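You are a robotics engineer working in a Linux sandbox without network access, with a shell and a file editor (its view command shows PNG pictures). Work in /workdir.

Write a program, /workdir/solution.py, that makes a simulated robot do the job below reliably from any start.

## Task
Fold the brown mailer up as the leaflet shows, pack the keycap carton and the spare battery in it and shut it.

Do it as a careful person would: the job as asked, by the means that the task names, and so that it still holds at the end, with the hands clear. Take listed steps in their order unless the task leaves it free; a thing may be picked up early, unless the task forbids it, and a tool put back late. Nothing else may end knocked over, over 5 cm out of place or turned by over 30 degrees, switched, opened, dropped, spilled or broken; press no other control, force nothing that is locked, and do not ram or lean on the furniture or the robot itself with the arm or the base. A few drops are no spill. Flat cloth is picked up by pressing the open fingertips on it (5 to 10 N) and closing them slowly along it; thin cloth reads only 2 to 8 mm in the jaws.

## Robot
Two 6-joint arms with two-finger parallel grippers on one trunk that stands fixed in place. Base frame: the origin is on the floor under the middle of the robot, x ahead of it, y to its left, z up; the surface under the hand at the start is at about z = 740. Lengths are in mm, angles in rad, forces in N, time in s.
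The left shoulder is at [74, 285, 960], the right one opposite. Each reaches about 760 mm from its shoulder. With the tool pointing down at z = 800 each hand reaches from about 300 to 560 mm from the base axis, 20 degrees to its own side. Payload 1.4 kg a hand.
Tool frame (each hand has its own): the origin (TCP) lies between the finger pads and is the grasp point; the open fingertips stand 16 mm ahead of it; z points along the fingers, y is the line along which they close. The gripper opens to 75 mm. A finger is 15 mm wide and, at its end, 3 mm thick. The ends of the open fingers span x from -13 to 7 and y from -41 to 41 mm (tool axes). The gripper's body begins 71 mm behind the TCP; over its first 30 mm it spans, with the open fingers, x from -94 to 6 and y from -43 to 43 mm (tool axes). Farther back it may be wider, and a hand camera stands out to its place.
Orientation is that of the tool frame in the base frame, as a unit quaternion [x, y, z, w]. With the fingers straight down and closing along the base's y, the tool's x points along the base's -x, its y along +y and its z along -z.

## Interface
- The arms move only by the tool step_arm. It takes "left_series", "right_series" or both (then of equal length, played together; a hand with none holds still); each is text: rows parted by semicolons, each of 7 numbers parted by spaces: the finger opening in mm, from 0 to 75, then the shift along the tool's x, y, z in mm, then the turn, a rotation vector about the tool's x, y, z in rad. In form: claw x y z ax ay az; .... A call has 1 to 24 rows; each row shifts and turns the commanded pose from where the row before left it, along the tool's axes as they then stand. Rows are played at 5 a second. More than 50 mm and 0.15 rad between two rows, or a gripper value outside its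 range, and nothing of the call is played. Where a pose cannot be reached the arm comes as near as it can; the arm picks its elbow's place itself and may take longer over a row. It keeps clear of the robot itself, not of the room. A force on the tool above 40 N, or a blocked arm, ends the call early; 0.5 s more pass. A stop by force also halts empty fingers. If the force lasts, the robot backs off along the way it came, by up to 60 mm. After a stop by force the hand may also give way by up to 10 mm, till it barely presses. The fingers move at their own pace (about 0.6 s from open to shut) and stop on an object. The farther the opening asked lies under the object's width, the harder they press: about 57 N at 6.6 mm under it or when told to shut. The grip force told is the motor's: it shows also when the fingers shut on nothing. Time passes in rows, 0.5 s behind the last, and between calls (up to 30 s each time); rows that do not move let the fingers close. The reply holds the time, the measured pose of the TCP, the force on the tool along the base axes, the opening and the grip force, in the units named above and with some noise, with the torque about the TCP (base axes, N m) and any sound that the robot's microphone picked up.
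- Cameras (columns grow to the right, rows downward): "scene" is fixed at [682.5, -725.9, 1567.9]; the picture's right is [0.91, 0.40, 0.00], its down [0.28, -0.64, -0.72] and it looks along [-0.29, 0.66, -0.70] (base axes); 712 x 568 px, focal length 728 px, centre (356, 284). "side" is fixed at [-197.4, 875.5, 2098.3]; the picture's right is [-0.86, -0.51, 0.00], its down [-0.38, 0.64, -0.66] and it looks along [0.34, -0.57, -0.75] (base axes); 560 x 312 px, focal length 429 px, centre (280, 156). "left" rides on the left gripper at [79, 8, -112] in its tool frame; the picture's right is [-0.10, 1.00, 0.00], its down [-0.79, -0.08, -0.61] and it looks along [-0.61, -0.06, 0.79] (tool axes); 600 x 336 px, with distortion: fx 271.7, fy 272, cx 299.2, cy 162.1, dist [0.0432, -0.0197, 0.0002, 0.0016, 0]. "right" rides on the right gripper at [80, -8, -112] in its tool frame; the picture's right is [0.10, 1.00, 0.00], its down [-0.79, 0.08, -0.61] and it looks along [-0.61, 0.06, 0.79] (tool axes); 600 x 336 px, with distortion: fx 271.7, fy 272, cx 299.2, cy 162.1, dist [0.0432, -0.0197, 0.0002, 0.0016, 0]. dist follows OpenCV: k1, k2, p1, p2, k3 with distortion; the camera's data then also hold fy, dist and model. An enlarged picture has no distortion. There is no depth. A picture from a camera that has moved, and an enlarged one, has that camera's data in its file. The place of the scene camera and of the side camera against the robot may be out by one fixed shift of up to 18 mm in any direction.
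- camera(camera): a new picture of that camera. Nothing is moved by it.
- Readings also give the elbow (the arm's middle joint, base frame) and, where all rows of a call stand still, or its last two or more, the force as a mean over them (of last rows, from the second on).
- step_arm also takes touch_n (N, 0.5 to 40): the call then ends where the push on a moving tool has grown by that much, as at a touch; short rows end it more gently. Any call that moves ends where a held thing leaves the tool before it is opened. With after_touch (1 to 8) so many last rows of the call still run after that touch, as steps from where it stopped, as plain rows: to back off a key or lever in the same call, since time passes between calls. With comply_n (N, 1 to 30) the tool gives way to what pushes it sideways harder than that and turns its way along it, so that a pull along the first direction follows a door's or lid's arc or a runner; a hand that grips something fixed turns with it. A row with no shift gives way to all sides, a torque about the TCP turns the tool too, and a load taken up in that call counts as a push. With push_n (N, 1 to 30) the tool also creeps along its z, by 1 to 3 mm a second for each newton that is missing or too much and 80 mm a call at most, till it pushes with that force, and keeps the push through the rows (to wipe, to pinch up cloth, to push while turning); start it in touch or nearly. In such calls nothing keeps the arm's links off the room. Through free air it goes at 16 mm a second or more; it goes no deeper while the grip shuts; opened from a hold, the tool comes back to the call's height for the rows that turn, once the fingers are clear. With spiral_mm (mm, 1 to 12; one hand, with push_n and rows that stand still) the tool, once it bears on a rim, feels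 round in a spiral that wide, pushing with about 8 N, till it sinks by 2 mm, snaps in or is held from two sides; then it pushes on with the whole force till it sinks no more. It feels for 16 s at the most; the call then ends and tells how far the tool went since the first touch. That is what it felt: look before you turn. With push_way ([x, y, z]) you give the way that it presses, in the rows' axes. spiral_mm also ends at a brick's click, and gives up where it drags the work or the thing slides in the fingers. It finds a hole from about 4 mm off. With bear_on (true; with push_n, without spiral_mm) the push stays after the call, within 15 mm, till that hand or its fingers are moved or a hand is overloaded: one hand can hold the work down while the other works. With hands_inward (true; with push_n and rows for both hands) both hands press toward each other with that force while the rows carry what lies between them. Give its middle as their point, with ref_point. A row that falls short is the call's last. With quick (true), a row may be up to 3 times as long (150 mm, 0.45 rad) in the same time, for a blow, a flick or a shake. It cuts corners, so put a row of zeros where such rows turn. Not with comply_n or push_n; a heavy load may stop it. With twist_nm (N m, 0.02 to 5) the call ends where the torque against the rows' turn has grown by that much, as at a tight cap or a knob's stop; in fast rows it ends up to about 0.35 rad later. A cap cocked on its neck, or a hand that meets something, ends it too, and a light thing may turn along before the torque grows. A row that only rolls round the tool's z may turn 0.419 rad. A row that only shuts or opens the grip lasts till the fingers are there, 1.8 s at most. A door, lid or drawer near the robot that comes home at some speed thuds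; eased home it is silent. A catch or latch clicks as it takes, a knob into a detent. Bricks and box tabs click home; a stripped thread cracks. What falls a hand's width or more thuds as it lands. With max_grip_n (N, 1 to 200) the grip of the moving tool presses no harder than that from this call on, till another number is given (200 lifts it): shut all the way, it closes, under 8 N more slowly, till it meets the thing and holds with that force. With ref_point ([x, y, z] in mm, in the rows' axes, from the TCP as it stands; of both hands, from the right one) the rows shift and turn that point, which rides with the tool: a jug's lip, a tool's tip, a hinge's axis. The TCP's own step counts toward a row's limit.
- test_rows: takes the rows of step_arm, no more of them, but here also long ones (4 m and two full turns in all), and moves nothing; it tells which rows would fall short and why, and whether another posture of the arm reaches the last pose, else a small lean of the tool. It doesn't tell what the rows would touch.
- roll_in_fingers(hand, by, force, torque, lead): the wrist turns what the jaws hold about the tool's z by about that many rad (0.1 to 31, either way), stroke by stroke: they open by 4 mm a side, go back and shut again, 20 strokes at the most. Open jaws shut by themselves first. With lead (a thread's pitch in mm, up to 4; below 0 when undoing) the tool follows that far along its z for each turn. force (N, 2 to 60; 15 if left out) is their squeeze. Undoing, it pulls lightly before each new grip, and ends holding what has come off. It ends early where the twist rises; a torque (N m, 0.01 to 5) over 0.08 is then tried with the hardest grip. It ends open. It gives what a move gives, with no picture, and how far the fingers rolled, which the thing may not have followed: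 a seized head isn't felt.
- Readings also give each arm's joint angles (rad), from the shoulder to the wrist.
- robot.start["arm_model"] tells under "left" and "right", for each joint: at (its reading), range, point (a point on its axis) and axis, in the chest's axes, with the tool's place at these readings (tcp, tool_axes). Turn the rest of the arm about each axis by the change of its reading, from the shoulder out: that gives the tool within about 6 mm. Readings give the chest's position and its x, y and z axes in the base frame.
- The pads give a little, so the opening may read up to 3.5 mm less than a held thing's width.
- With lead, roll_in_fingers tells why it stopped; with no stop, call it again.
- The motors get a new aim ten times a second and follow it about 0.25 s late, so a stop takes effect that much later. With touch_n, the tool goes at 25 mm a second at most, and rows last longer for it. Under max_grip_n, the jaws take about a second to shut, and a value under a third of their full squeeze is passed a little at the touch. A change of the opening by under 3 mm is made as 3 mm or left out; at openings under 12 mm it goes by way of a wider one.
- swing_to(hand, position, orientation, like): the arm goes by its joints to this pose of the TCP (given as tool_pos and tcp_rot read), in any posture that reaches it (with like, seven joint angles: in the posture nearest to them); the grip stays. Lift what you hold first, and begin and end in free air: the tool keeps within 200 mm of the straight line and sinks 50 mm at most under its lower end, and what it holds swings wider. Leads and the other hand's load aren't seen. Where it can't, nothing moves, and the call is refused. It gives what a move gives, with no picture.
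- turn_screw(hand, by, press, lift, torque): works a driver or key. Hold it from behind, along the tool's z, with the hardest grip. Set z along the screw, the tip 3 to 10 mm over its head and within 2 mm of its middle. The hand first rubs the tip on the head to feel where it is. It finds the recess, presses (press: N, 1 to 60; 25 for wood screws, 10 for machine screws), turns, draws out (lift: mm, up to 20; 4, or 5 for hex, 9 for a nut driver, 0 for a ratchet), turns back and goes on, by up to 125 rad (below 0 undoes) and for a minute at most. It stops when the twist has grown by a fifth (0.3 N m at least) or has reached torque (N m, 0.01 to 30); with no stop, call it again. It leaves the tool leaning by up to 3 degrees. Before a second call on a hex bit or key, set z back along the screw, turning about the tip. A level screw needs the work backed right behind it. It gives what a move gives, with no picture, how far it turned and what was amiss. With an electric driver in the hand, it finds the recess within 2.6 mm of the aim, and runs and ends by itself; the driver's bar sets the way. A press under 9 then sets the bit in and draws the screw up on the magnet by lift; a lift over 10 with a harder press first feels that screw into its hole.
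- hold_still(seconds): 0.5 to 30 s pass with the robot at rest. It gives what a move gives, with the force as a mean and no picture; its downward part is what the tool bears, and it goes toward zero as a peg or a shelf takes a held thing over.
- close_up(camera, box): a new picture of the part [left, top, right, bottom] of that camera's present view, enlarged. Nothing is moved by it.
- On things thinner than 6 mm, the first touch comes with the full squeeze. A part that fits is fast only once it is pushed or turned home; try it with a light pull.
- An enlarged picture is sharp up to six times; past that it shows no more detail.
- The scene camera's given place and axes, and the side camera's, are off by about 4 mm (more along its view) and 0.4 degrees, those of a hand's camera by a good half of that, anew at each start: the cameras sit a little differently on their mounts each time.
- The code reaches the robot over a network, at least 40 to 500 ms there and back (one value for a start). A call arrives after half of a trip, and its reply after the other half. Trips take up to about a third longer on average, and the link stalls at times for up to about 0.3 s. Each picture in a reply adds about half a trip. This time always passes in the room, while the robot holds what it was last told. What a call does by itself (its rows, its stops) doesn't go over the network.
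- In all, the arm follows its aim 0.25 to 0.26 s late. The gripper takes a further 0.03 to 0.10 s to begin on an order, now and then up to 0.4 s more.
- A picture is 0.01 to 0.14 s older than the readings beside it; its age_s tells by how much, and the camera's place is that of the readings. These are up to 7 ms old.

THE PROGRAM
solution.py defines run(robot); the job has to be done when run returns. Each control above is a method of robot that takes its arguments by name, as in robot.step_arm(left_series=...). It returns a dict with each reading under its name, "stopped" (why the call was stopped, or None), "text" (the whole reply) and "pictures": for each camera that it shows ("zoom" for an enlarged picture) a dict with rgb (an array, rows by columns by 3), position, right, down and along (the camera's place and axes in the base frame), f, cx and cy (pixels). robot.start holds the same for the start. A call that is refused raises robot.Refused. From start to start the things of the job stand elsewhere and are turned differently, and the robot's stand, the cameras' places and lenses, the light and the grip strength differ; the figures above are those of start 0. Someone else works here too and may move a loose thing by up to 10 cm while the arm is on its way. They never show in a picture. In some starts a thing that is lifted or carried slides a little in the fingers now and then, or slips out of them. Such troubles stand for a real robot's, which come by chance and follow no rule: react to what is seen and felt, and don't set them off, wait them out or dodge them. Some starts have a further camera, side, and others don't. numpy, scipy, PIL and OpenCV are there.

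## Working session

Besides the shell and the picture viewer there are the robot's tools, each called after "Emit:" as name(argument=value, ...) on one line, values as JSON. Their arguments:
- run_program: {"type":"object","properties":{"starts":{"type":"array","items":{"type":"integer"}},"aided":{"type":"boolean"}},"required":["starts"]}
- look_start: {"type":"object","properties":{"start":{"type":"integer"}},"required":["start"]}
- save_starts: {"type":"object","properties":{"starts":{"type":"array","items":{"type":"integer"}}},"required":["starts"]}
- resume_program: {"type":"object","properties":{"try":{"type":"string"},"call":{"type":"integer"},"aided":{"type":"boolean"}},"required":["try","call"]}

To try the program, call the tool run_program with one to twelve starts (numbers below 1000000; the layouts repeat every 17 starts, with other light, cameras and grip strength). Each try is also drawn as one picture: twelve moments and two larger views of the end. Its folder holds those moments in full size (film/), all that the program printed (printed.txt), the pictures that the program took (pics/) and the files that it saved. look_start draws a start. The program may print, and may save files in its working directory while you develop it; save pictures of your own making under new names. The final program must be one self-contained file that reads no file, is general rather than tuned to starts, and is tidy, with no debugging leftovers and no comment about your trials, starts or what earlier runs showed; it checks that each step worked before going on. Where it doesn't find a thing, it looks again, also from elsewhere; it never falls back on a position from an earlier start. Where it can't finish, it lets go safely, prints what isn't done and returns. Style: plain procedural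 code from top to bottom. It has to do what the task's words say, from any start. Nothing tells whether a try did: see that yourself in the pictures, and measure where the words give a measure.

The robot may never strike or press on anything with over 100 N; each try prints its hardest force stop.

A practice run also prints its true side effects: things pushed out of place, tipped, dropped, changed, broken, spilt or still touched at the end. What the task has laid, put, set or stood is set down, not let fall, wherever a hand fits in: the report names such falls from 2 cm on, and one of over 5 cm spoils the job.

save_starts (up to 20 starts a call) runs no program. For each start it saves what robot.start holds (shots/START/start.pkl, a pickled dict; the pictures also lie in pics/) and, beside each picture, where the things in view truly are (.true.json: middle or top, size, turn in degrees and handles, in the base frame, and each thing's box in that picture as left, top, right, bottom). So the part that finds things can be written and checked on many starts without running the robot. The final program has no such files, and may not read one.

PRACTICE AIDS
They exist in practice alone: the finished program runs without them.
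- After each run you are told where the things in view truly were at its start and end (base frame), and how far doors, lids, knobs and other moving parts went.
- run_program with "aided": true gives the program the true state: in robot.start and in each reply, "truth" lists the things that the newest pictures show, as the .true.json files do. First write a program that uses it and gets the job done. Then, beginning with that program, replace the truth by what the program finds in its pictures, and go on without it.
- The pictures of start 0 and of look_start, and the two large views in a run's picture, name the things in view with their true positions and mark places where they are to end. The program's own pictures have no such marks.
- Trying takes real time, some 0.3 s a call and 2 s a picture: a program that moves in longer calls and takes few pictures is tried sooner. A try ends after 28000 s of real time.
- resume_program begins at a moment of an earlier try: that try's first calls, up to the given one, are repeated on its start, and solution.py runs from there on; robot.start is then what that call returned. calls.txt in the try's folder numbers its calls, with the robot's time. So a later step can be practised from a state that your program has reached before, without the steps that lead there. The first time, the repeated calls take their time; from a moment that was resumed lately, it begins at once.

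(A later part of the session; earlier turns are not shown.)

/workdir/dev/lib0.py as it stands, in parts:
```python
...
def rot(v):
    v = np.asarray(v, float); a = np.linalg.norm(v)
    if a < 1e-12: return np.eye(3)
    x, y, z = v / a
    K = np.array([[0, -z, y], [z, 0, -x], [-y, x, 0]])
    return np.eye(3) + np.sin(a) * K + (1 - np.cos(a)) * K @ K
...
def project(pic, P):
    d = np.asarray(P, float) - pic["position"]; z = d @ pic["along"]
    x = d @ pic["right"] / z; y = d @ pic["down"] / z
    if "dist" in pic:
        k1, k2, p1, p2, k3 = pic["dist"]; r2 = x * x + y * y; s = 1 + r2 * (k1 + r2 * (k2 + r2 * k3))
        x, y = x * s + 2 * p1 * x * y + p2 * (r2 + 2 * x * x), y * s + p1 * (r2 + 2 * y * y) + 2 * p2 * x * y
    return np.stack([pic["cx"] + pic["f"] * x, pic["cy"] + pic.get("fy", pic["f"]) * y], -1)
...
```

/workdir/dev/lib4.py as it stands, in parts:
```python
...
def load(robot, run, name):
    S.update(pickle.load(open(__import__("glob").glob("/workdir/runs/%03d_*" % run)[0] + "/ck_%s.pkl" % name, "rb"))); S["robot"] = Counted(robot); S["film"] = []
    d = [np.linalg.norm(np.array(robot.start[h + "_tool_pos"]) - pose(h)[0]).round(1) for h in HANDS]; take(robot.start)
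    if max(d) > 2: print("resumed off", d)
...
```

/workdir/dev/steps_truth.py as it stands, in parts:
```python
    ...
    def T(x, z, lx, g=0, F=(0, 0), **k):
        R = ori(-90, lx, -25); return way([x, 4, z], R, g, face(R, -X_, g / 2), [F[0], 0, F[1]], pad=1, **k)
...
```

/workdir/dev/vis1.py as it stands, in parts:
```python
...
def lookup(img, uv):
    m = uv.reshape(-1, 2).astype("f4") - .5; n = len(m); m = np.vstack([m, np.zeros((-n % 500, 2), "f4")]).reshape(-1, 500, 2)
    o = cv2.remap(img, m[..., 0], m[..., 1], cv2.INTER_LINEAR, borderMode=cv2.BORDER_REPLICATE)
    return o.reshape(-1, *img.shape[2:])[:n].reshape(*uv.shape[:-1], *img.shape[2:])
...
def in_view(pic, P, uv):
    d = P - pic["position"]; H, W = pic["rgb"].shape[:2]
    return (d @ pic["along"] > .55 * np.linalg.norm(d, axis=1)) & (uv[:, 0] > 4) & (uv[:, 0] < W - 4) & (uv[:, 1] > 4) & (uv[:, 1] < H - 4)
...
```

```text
truly, at the end (base frame, mm): brown mailer middle [503.0, -194.0, 741.0], turned 7.0 degrees; keycap carton middle [546.0, -409.0, 748.0], turned -132.0 degrees; brown mailer inside top [503.0, -190.0, 743.0], turned 7.0 degrees; spare battery middle [499.0, 344.0, 749.0], turned 18.0 degrees; brown mailer left back ear middle [385.0, -125.0, 741.0], turned to 0.0 degrees (shut 90.0, open 0.0); brown mailer left lid wing middle [383.0, -40.0, 741.0], turned to 0.0 degrees (shut 90.0, open 0.0); brown mailer left wall top middle [352.0, -213.0, 741.0], turned to -0.0 degrees (shut 90.0, open 0.0); brown mailer left outer wall middle [385.0, -209.0, 741.0], turned to -0.0 degrees (shut 90.0, open 0.0); brown mailer left inner wall middle [319.0, -217.0, 741.0], turned to -0.0 degrees (shut 90.0, open 0.0); brown mailer tuck flap middle [472.0, 51.0, 741.0], turned to -0.0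 degrees (shut 90.0, open 0.0); brown mailer back wall middle [493.0, -110.0, 741.0], turned to -0.0 degrees (shut 90.0, open 0.0); brown mailer lid middle [482.0, -27.0, 741.0], turned to -0.0 degrees (shut 90.0, open 0.0); brown mailer left front ear middle [406.0, -290.0, 741.0], turned to -0.0 degrees (shut 90.0, open 0.0); brown mailer front wall middle [514.0, -277.0, 741.0], turned to 0.0 degrees (shut 90.0, open 0.0); brown mailer right back ear middle [601.0, -97.0, 741.0], turned to 0.0 degrees (shut 90.0, open 0.0); brown mailer right lid wing middle [581.0, -14.0, 741.0], turned to 0.0 degrees (shut 90.0, open 0.0)
truly, parts that move: brown mailer left front ear turns from 90 (shut) to 0 (open) degrees: -0 at the start, -0 to -0 on the way, -0 at the end; brown mailer left inner wall turns from 90 (shut) to 0 (open) degrees: -0 at the start, -0 to -0 on the way, -0 at the end; brown mailer left wall top turns from 90 (shut) to 0 (open) degrees: -0 at the start, -0 to -0 on the way, -0 at the end; brown mailer left outer wall turns from 90 (shut) to 0 (open) degrees: -0 at the start, -0 to -0 on the way, -0 at the end; brown mailer front wall turns from 90 (shut) to 0 (open) degrees: 0 at the start, 0 to 0 on the way, 0 at the end; brown mailer left back ear turns from 90 (shut) to 0 (open) degrees: 0 at the start, 0 to 0 on the way, 0 at the end; brown mailer back wall turns from 90 (shut) to 0 (open) degrees: -0 at the start, -0 to -0 on the way, -0 at the end; brown mailer left lid wing turns from 90 (shut) to 0 (open) degrees: 0 at the start, 0 to 0 on the way, 0 at the end
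25.1 33.042550802230835

start 13: the program ran to its end; ended at 25 s after 26 calls; force stops 0; side effects: none; picture: runs/067_start13/film.png
truly, at the start (base frame, mm): brown mailer middle [412.0, -75.0, 741.0], turned -77.0 degrees; keycap carton middle [502.0, -425.0, 748.0], turned 17.0 degrees; brown mailer inside top [416.0, -74.0, 743.0], turned -77.0 degrees; spare battery middle [402.0, 226.0, 749.0], turned 170.0 degrees; brown mailer left front ear middle [307.0, 12.0, 741.0], turned to -0.0 degrees (shut 90.0, open 0.0); brown mailer left wall top middle [378.0, 74.0, 741.0], turned to 0.0 degrees (shut 90.0, open 0.0); brown mailer left outer wall middle [385.0, 41.0, 741.0], turned to -0.0 degrees (shut 90.0, open 0.0); brown mailer left inner wall middle [370.0, 106.0, 741.0], turned to 0.0 degrees (shut 90.0, open 0.0); brown mailer front wall middle [330.0, -94.0, 741.0], turned to 0.0 degrees (shut 90.0, open 0.0); brown mailer left back ear middle [469.0, 50.0, 741.0], turned to 0.0 degrees (shut 90.0, open 0.0); brown mailer back wall middle [495.0, -56.0, 741.0], turned to -0.0 degrees (shut 90.0, open 0.0); brown mailer right front ear middle [356.0, -200.0, 741.0], turned to -0.0 degrees (shut 90.0, open 0.0); brown mailer left lid wing middle [553.0, 60.0, 741.0], turned to 0.0 degrees (shut 90.0, open 0.0); brown mailer right outer wall middle [439.0, -191.0, 741.0], turned to -0.0 degrees (shut 90.0, open 0.0); brown mailer lid middle [575.0, -37.0, 741.0], turned to -0.0 degrees (shut 90.0, open 0.0); brown mailer right wall top middle [447.0, -224.0, 741.0], turned to 0.0 degrees (shut 90.0, open 0.0)
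truly, at the end (base frame, mm): brown mailer middle [412.0, -75.0, 741.0], turned -77.0 degrees; keycap carton middle [502.0, -425.0, 748.0], turned 17.0 degrees; brown mailer inside top [416.0, -74.0, 743.0], turned -77.0 degrees; spare battery middle [402.0, 226.0, 749.0], turned 170.0 degrees; brown mailer left inner wall middle [370.0, 106.0, 741.0], turned to 0.0 degrees (shut 90.0, open 0.0); brown mailer front wall middle [330.0, -94.0, 741.0], turned to 0.0 degrees (shut 90.0, open 0.0); brown mailer left wall top middle [378.0, 74.0, 741.0], turned to 0.0 degrees (shut 90.0, open 0.0); brown mailer left outer wall middle [385.0, 41.0, 741.0], turned to -0.0 degrees (shut 90.0, open 0.0); brown mailer right front ear middle [356.0, -200.0, 741.0], turned to -0.0 degrees (shut 90.0, open 0.0); brown mailer left front ear middle [307.0, 12.0, 741.0], turned to -0.0 degrees (shut 90.0, open 0.0); brown mailer right outer wall middle [439.0, -191.0, 741.0], turned to -0.0 degrees (shut 90.0, open 0.0); brown mailer left back ear middle [469.0, 50.0, 741.0], turned to 0.0 degrees (shut 90.0, open 0.0); brown mailer right wall top middle [447.0, -224.0, 741.0], turned to 0.0 degrees (shut 90.0, open 0.0); brown mailer back wall middle [495.0, -56.0, 741.0], turned to -0.0 degrees (shut 90.0, open 0.0); brown mailer right inner wall middle [454.0, -256.0, 741.0], turned to 0.0 degrees (shut 90.0, open 0.0); brown mailer right back ear middle [518.0, -162.0, 741.0], turned to 0.0 degrees (shut 90.0, open 0.0)
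truly, parts that move: brown mailer left front ear turns from 90 (shut) to 0 (open) degrees: -0 at the start, -0 to -0 on the way, -0 at the end; brown mailer left wall top turns from 90 (shut) to 0 (open) degrees: 0 at the start, 0 to 0 on the way, 0 at the end; brown mailer left outer wall turns from 90 (shut) to 0 (open) degrees: -0 at the start, -0 to -0 on the way, -0 at the end; brown mailer left inner wall turns from 90 (shut) to 0 (open) degrees: 0 at the start, 0 to 0 on the way, 0 at the end; brown mailer front wall turns from 90 (shut) to 0 (open) degrees: 0 at the start, 0 to 0 on the way, 0 at the end; brown mailer left back ear turns from 90 (shut) to 0 (open) degrees: 0 at the start, 0 to 0 on the way, 0 at the end; brown mailer back wall turns from 90 (shut) to 0 (open) degrees: -0 at the start, -0 to -0 on the way, -0 at the end; brown mailer right front ear turns from 90 (shut) to 0 (open) degrees: -0 at the start, -0 to -0 on the way, -0 at the end
24.5 32.06045866012573

start 14: the program ran to its end; ended at 23 s after 26 calls; force stops 0; side effects: none; picture: runs/067_start14/film.png
truly, at the start (base frame, mm): brown mailer middle [399.0, -141.0, 741.0], turned -43.0 degrees; keycap carton middle [491.0, -503.0, 748.0], turned -152.0 degrees; brown mailer inside top [402.0, -138.0, 743.0], turned -43.0 degrees; spare battery middle [358.0, 290.0, 749.0], turned 21.0 degrees; brown mailer front wall middle [342.0, -203.0, 741.0], turned to 0.0 degrees (shut 90.0, open 0.0); brown mailer right front ear middle [423.0, -275.0, 741.0], turned to -0.0 degrees (shut 90.0, open 0.0); brown mailer right outer wall middle [487.0, -221.0, 741.0], turned to -0.0 degrees (shut 90.0, open 0.0); brown mailer left front ear middle [263.0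, -128.0, 741.0], turned to -0.0 degrees (shut 90.0, open 0.0); brown mailer right wall top middle [512.0, -244.0, 741.0], turned to 0.0 degrees (shut 90.0, open 0.0); brown mailer right inner wall middle [537.0, -266.0, 741.0], turned to 0.0 degrees (shut 90.0, open 0.0); brown mailer left outer wall middle [312.0, -60.0, 741.0], turned to -0.0 degrees (shut 90.0, open 0.0); brown mailer back wall middle [457.0, -78.0, 741.0], turned to -0.0 degrees (shut 90.0, open 0.0); brown mailer right back ear middle [536.0, -153.0, 741.0], turned to 0.0 degrees (shut 90.0, open 0.0); brown mailer left wall top middle [287.0, -37.0, 741.0], turned to 0.0 degrees (shut 90.0, open 0.0); brown mailer left back ear middle [375.0, -6.0, 741.0], turned to 0.0 degrees (shut 90.0, open 0.0); brown mailer left inner wall middle [262.0, -15.0, 741.0], turned to 0.0 degrees (shut 90.0, open 0.0)
truly, at the end (base frame, mm): brown mailer middle [399.0, -141.0, 741.0], turned -43.0 degrees; keycap carton middle [491.0, -503.0, 748.0], turned -152.0 degrees; brown mailer inside top [402.0, -138.0, 743.0], turned -43.0 degrees; spare battery middle [358.0, 290.0, 749.0], turned 21.0 degrees; brown mailer left outer wall middle [312.0, -60.0, 741.0], turned to -0.0 degrees (shut 90.0, open 0.0); brown mailer front wall middle [342.0, -203.0, 741.0], turned to 0.0 degrees (shut 90.0, open 0.0); brown mailer left front ear middle [263.0, -128.0, 741.0], turned to -0.0 degrees (shut 90.0, open 0.0); brown mailer left wall top middle [287.0, -37.0, 741.0], turned to 0.0 degrees (shut 90.0, open 0.0); brown mailer left lid wing middle [440.0, 50.0, 741.0], turned to 0.0 degrees (shut 90.0, open 0.0); brown mailer back wall middle [457.0, -78.0, 741.0], turned to -0.0 degrees (shut 90.0, open 0.0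); brown mailer left back ear middle [375.0, -6.0, 741.0], turned to 0.0 degrees (shut 90.0, open 0.0); brown mailer left inner wall middle [262.0, -15.0, 741.0], turned to 0.0 degrees (shut 90.0, open 0.0); brown mailer right outer wall middle [487.0, -221.0, 741.0], turned to -0.0 degrees (shut 90.0, open 0.0); brown mailer right front ear middle [423.0, -275.0, 741.0], turned to -0.0 degrees (shut 90.0, open 0.0); brown mailer right back ear middle [536.0, -153.0, 741.0], turned to 0.0 degrees (shut 90.0, open 0.0); brown mailer lid middle [513.0, -17.0, 741.0], turned to -0.0 degrees (shut 90.0, open 0.0)
truly, parts that move: brown mailer front wall turns from 90 (shut) to 0 (open) degrees: 0 at the start, 0 to 0 on the way, 0 at the end; brown mailer right front ear turns from 90 (shut) to 0 (open) degrees: -0 at the start, -0 to -0 on the way, -0 at the end; brown mailer right outer wall turns from 90 (shut) to 0 (open) degrees: -0 at the start, -0 to -0 on the way, -0 at the end; brown mailer left front ear turns from 90 (shut) to 0 (open) degrees: -0 at the start, -0 to -0 on the way, -0 at the end; brown mailer right wall top turns from 90 (shut) to 0 (open) degrees: 0 at the start, 0 to 0 on the way, 0 at the end; brown mailer right inner wall turns from 90 (shut) to 0 (open) degrees: 0 at the start, 0 to 0 on the way, 0 at the end; brown mailer left outer wall turns from 90 (shut) to 0 (open) degrees: -0 at the start, -0 to -0 on the way, -0 at the end; brown mailer back wall turns from 90 (shut) to 0 (open) degrees: -0 at the start, -0 to -0 on the way, -0 at the end
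22.5 29.68667483329773

start 15: the program ran to its end; ended at 26 s after 26 calls; force stops 0; side effects: none; picture: runs/067_start15/film.png
truly, at the start (base frame, mm): brown mailer middle [270.0, -117.0, 741.0], turned -57.0 degrees; keycap carton middle [330.0, -410.0, 748.0], turned 11.0 degrees; brown mailer inside top [273.0, -115.0, 743.0], turned -57.0 degrees; spare battery middle [424.0, 203.0, 749.0], turned -20.0 degrees; brown mailer left back ear middle [281.0, 19.0, 741.0], turned to 0.0 degrees (shut 90.0, open 0.0); brown mailer left outer wall middle [206.0, -17.0, 741.0], turned to -0.0 degrees (shut 90.0, open 0.0); brown mailer left wall top middle [188.0, 12.0, 741.0], turned to 0.0 degrees (shut 90.0, open 0.0); brown mailer left lid wing middle [358.0, 57.0, 741.0], turned to 0.0 degrees (shut 90.0, open 0.0); brown mailer left inner wall middle [170.0, 40.0, 741.0], turned to 0.0 degrees (shut 90.0, open 0.0); brown mailer back wall middle [341.0, -71.0, 741.0], turned to -0.0 degrees (shut 90.0, open 0.0); brown mailer lid middle [411.0, -27.0, 741.0], turned to -0.0 degrees (shut 90.0, open 0.0); brown mailer left front ear middle [141.0, -70.0, 741.0], turned to -0.0 degrees (shut 90.0, open 0.0); brown mailer right front ear middle [259.0, -253.0, 741.0], turned to -0.0 degrees (shut 90.0, open 0.0); brown mailer right wall top middle [352.0, -246.0, 741.0], turned to 0.0 degrees (shut 90.0, open 0.0); brown mailer right outer wall middle [334.0, -217.0, 741.0], turned to -0.0 degrees (shut 90.0, open 0.0); brown mailer right inner wall middle [370.0, -274.0, 741.0], turned to 0.0 degrees (shut 90.0, open 0.0)
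truly, at the end (base frame, mm): brown mailer middle [270.0, -117.0, 741.0], turned -57.0 degrees; keycap carton middle [330.0, -410.0, 748.0], turned 11.0 degrees; brown mailer inside top [273.0, -115.0, 743.0], turned -57.0 degrees; spare battery middle [424.0, 203.0, 749.0], turned -20.0 degrees; brown mailer back wall middle [341.0, -71.0, 741.0], turned to -0.0 degrees (shut 90.0, open 0.0); brown mailer right back ear middle [399.0, -164.0, 741.0], turned to 0.0 degrees (shut 90.0, open 0.0); brown mailer left lid wing middle [358.0, 57.0, 741.0], turned to 0.0 degrees (shut 90.0, open 0.0); brown mailer right outer wall middle [334.0, -217.0, 741.0], turned to -0.0 degrees (shut 90.0, open 0.0); brown mailer lid middle [411.0, -27.0, 741.0], turned to -0.0 degrees (shut 90.0, open 0.0); brown mailer right lid wing middle [465.0, -110.0, 741.0], turned to 0.0 degrees (shut 90.0, open 0.0); brown mailer left back ear middle [281.0, 19.0, 741.0], turned to 0.0 degrees (shut 90.0, open 0.0); brown mailer right wall top middle [352.0, -246.0, 741.0], turned to 0.0 degrees (shut 90.0, open 0.0); brown mailer front wall middle [199.0, -162.0, 741.0], turned to 0.0 degrees (shut 90.0, open 0.0); brown mailer right inner wall middle [370.0, -274.0, 741.0], turned to 0.0 degrees (shut 90.0, open 0.0); brown mailer right front ear middle [259.0, -253.0, 741.0], turned to -0.0 degrees (shut 90.0, open 0.0); brown mailer tuck flap middle [478.0, 16.0, 741.0], turned to -0.0 degrees (shut 90.0, open 0.0)
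truly, parts that move: brown mailer left back ear turns from 90 (shut) to 0 (open) degrees: 0 at the start, 0 to 0 on the way, 0 at the end; brown mailer left outer wall turns from 90 (shut) to 0 (open) degrees: -0 at the start, -0 to -0 on the way, -0 at the end; brown mailer left wall top turns from 90 (shut) to 0 (open) degrees: 0 at the start, 0 to 0 on the way, 0 at the end; brown mailer left lid wing turns from 90 (shut) to 0 (open) degrees: 0 at the start, 0 to 0 on the way, 0 at the end; brown mailer left inner wall turns from 90 (shut) to 0 (open) degrees: 0 at the start, 0 to 0 on the way, 0 at the end; brown mailer back wall turns from 90 (shut) to 0 (open) degrees: -0 at the start, -0 to -0 on the way, -0 at the end; brown mailer lid turns from 90 (shut) to 0 (open) degrees: -0 at the start, -0 to -0 on the way, -0 at the end; brown mailer left front ear turns from 90 (shut) to 0 (open) degrees: -0 at the start, -0 to -0 on the way, -0 at the end
25.5 30.914409399032593
```

```bash
cd /workdir; ls -l --time-style=full-iso runs/067_*/film.pkl | awk '{print $7,$9}'; python3 - <<'E'
import pickle,glob,cv2,numpy as np
F=pickle.load(open('/workdir/runs/067_start5/film.pkl','rb'))
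ims=[cv2.resize(f[2]['rgb'][:,:,::-1],(375,210),interpolation=cv2.INTER_AREA) for f in F if f[1]!='scene']
sc=[cv2.resize(f[2]['rgb'][:,:,::-1],(375,299),interpolation=cv2.INTER_AREA) for f in F+pickle.load(open('/workdir/runs/067_start10/film.pkl','rb')) if f[1]=='scene']
cv2.imwrite('pics/v.png',np.vstack([np.hstack(ims[i:i+4]) for i in range(0,16,4)]+[np.hstack(sc)]))
E
```

```text
04:07:03.588151148 runs/067_start0/film.pkl
04:06:42.480150257 runs/067_start1/film.pkl
04:06:19.508149289 runs/067_start10/film.pkl
04:06:14.152149063 runs/067_start12/film.pkl
04:06:43.708150309 runs/067_start13/film.pkl
04:06:07.400148778 runs/067_start14/film.pkl
04:06:44.760179902 runs/067_start15/film.pkl
04:06:11.456148949 runs/067_start2/film.pkl
04:07:10.888151456 runs/067_start4/film.pkl
04:06:48.344150505 runs/067_start5/film.pkl
04:07:10.832151453 runs/067_start7/film.pkl
04:07:01.896151076 runs/067_start9/film.pkl
```

View /workdir/pics/v.png

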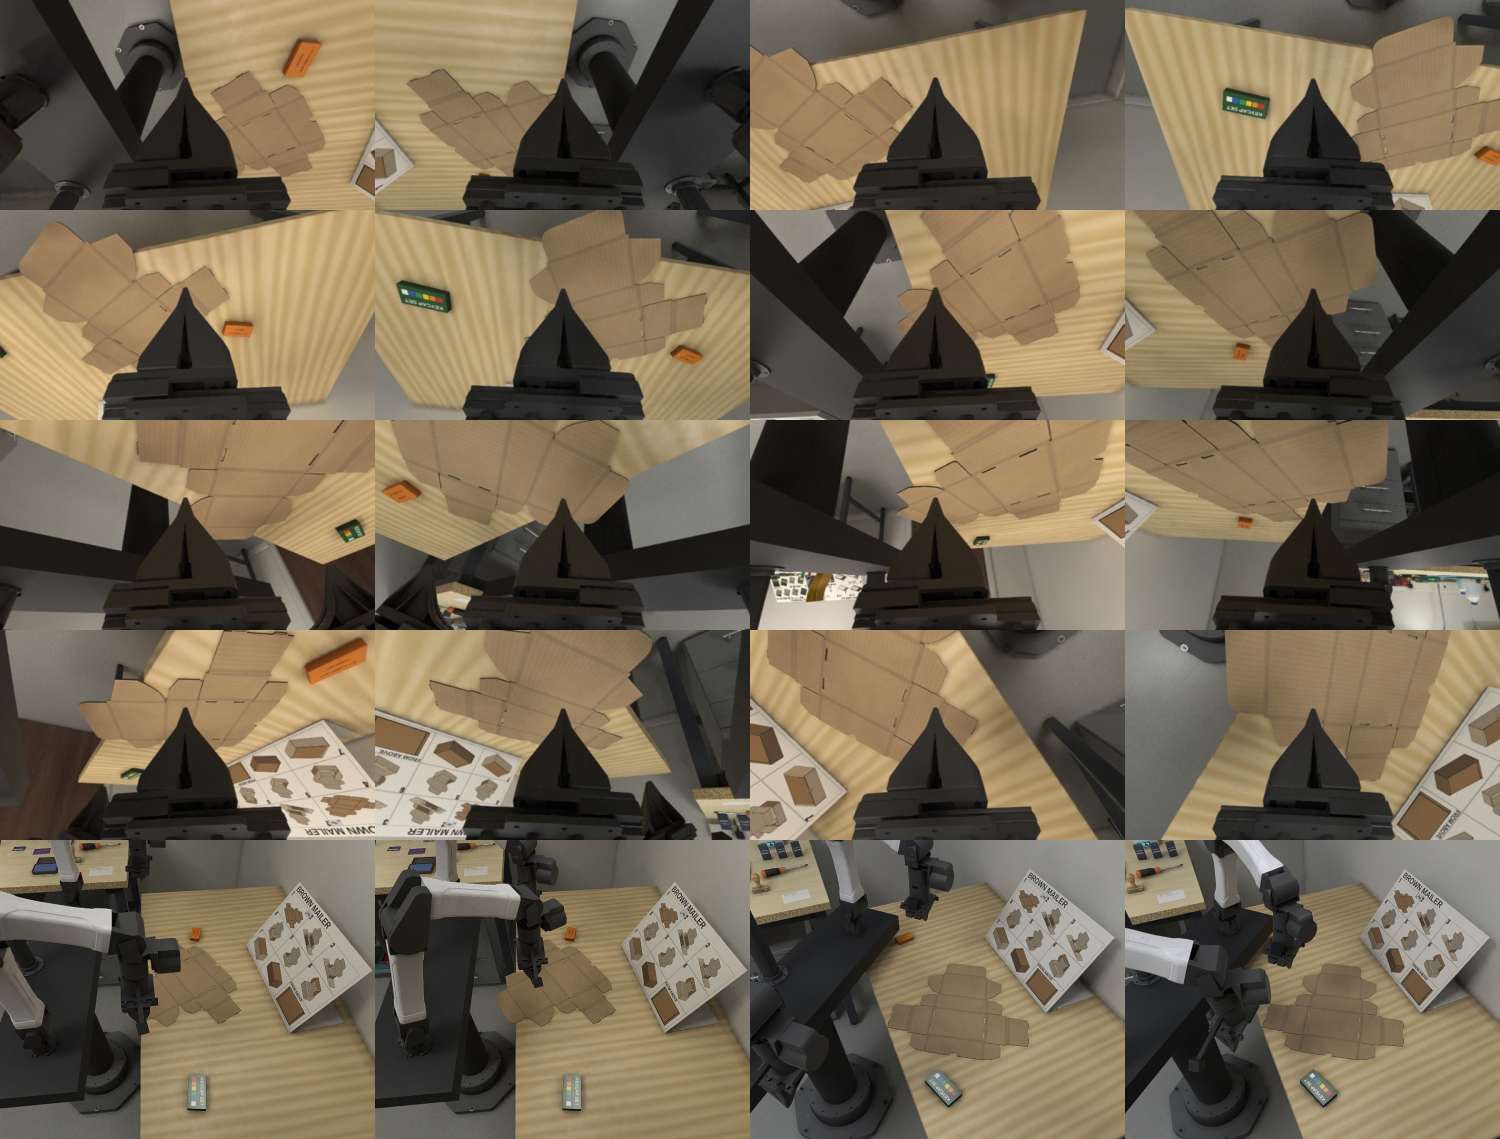

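```bash
cd /workdir; cat > dev/a8.py <<'E'
import sys,glob
for f in ('lib0','lib4','st0','box','vis1'): exec(open('/workdir/dev/%s.py'%f).read())
np.set_printoptions(precision=2)
for d in sorted(glob.glob('runs/067_*')):
    F=pickle.load(open(d+'/film.pkl','rb')); T={}
    for f in F:
        for t in f[3]: T[t['name']]=t
    out={}
    for tag,c,pic,tr,st in F:
        if tag not in('v0','v1','v2','v3'): continue
        g=np.log(cv2.GaussianBlur(pic['rgb'].astype('f4'),(0,0),1)+8); ft=np.dstack([np.exp(g.max(2))-8,g[...,0]-g[...,1],g[...,1]-g[...,2]])
        H,W=g.shape[:2]; dark=pic['rgb'].max(2)<80
        b=T['brown mailer']; R=rot([0,0,np.radians(b['yaw'])]); P=np.array([[x,y,2] for x in range(-60,61,10) for y in range(-60,200,10)])@R.T+b['centre']
        def med(P,k,keep=True):
            uv=project(pic,P); ok=in_view(pic,P,uv); v=lookup(ft,uv[ok]) if ok.sum() else np.zeros((0,3))
            if keep: v=v[v[:,0]>80]
            if len(v)>30: out.setdefault((c[0],k),[]).append(np.median(v,0))
        med(P,'card'); med(np.array([[x,y,740] for x in range(420,560,10) for y in list(range(-340,-280,10))+list(range(280,340,10))]),'table')
        if c!='scene': out.setdefault((c[0],'finger'),[]).append(np.median(ft[200:240,250:285].reshape(-1,3),0))
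        for n in ('keycap carton','spare battery'):
            t=[t for t in tr if t['name']==n and 'box' in t]
            if t:
                l,tp,r,bt=[int(x) for x in t[0]['box']]; v=ft[max(tp,0):bt,max(l,0):r].reshape(-1,3)
                if len(v)>200: 
                    o=np.argsort(v[:,1]); v=v[o[int(len(v)*.1):int(len(v)*.25)]] if n[0]=='k' else v[o[int(len(v)*.7):int(len(v)*.9)]]
                    out.setdefault((c[0],n[-7:]),[]).append(np.median(v,0))
    for c in 'srl': print(d[-2:],c,' '.join('%s %3.0f %+.2f %+.2f |'%(k[:3],*np.median(out[c,k],0)) if (c,k) in out else ' '*20+'|' for k in ('card','table',' carton','battery','finger')))
E
python3 dev/a8.py
```

```text
t0 s car 165 +0.22 +0.32 | tab 213 +0.17 +0.32 |                     |                     |                     |
t0 r car 152 +0.19 +0.32 | tab 192 +0.14 +0.33 |                     |                     | fin  50 +0.06 +0.09 |
t0 l car 142 +0.20 +0.31 | tab 170 +0.15 +0.31 |                     |                     | fin  43 +0.05 +0.09 |
t1 s car 111 +0.18 +0.27 | tab 149 +0.13 +0.28 |                     |                     |                     |
t1 r car 123 +0.14 +0.22 | tab 137 +0.14 +0.22 |                     |                     | fin  41 -0.01 -0.01 |
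t1 l car 118 +0.18 +0.24 | tab 136 +0.17 +0.25 |                     |                     | fin  35 +0.03 +0.04 |
10 s car 123 +0.16 +0.24 | tab 123 +0.16 +0.24 |                     |                     |                     |
10 r car 135 +0.19 +0.28 | tab 117 +0.11 +0.16 |                     |                     | fin  48 +0.03 +0.04 |
10 l car 110 +0.15 +0.23 | tab 116 +0.15 +0.23 |                     |                     | fin  32 +0.02 +0.03 |
12 s car 118 +0.21 +0.34 | tab 145 +0.19 +0.34 |                     |                     |                     |
12 r car 130 +0.25 +0.36 | tab 151 +0.22 +0.38 |                     |                     | fin  37 +0.11 +0.15 |
12 l car 128 +0.17 +0.30 | tab 146 +0.14 +0.32 |                     |                     | fin  33 +0.02 +0.10 |
13 s car 144 +0.20 +0.33 | tab 185 +0.15 +0.33 |                     |                     |                     |
13 r car 130 +0.19 +0.32 | tab 153 +0.14 +0.34 |                     |                     | fin  31 +0.04 +0.11 |
13 l car 158 +0.15 +0.30 | tab 193 +0.10 +0.31 |                     |                     | fin  38 +0.00 +0.09 |
14 s car 160 +0.20 +0.32 | tab 191 +0.16 +0.32 |                     |                     |                     |
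14 r car 166 +0.18 +0.32 | tab 190 +0.14 +0.33 |                     |                     | fin  50 +0.04 +0.09 |
14 l car 170 +0.19 +0.33 | tab 183 +0.16 +0.33 |                     |                     | fin  50 +0.06 +0.12 |
15 s car 125 +0.20 +0.30 | tab 178 +0.16 +0.33 |                     |                     |                     |
15 r car 139 +0.21 +0.32 | tab 177 +0.16 +0.34 |                     |                     | fin  42 +0.07 +0.11 |
15 l car 145 +0.19 +0.30 | tab 180 +0.14 +0.31 |                     |                     | fin  39 +0.06 +0.13 |
t2 s car 185 +0.09 +0.21 | tab 244 +0.11 +0.30 |                     |                     |                     |
t2 r car 148 +0.20 +0.32 | tab 185 +0.17 +0.33 |                     |                     | fin  38 +0.08 +0.10 |
t2 l car 170 +0.21 +0.35 | tab 212 +0.18 +0.35 |                     |                     | fin  49 +0.08 +0.15 |
t4 s car 126 +0.13 +0.23 | tab 148 +0.08 +0.26 |                     |                     |                     |
t4 r car 112 +0.15 +0.24 | tab 132 +0.10 +0.27 |                     |                     | fin  35 +0.01 +0.03 |
t4 l car 113 +0.17 +0.26 | tab 135 +0.12 +0.29 |                     |                     | fin  31 +0.03 +0.07 |
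t5 s car 128 +0.17 +0.30 | tab 159 +0.13 +0.30 |                     |                     |                     |
t5 r car 146 +0.17 +0.28 | tab 179 +0.12 +0.29 |                     |                     | fin  37 +0.03 +0.06 |
t5 l car 162 +0.20 +0.31 | tab 193 +0.16 +0.34 |                     |                     | fin  41 +0.07 +0.12 |
t7 s car 157 +0.15 +0.29 | tab 198 +0.10 +0.27 |                     |                     |                     |
t7 r car 172 +0.21 +0.32 | tab 203 +0.17 +0.34 |                     |                     | fin  43 +0.08 +0.10 |
t7 l car 150 +0.15 +0.28 | tab 188 +0.10 +0.29 |                     |                     | fin  36 +0.02 +0.08 |
t9 s car 144 +0.17 +0.32 | tab 182 +0.12 +0.34 |                     |                     |                     |
t9 r car 148 +0.19 +0.33 | tab 188 +0.14 +0.36 |                     |                     | fin  44 +0.05 +0.11 |
t9 l car 132 +0.17 +0.31 | tab 161 +0.12 +0.33 |                     |                     | fin  37 +0.03 +0.10 |
```

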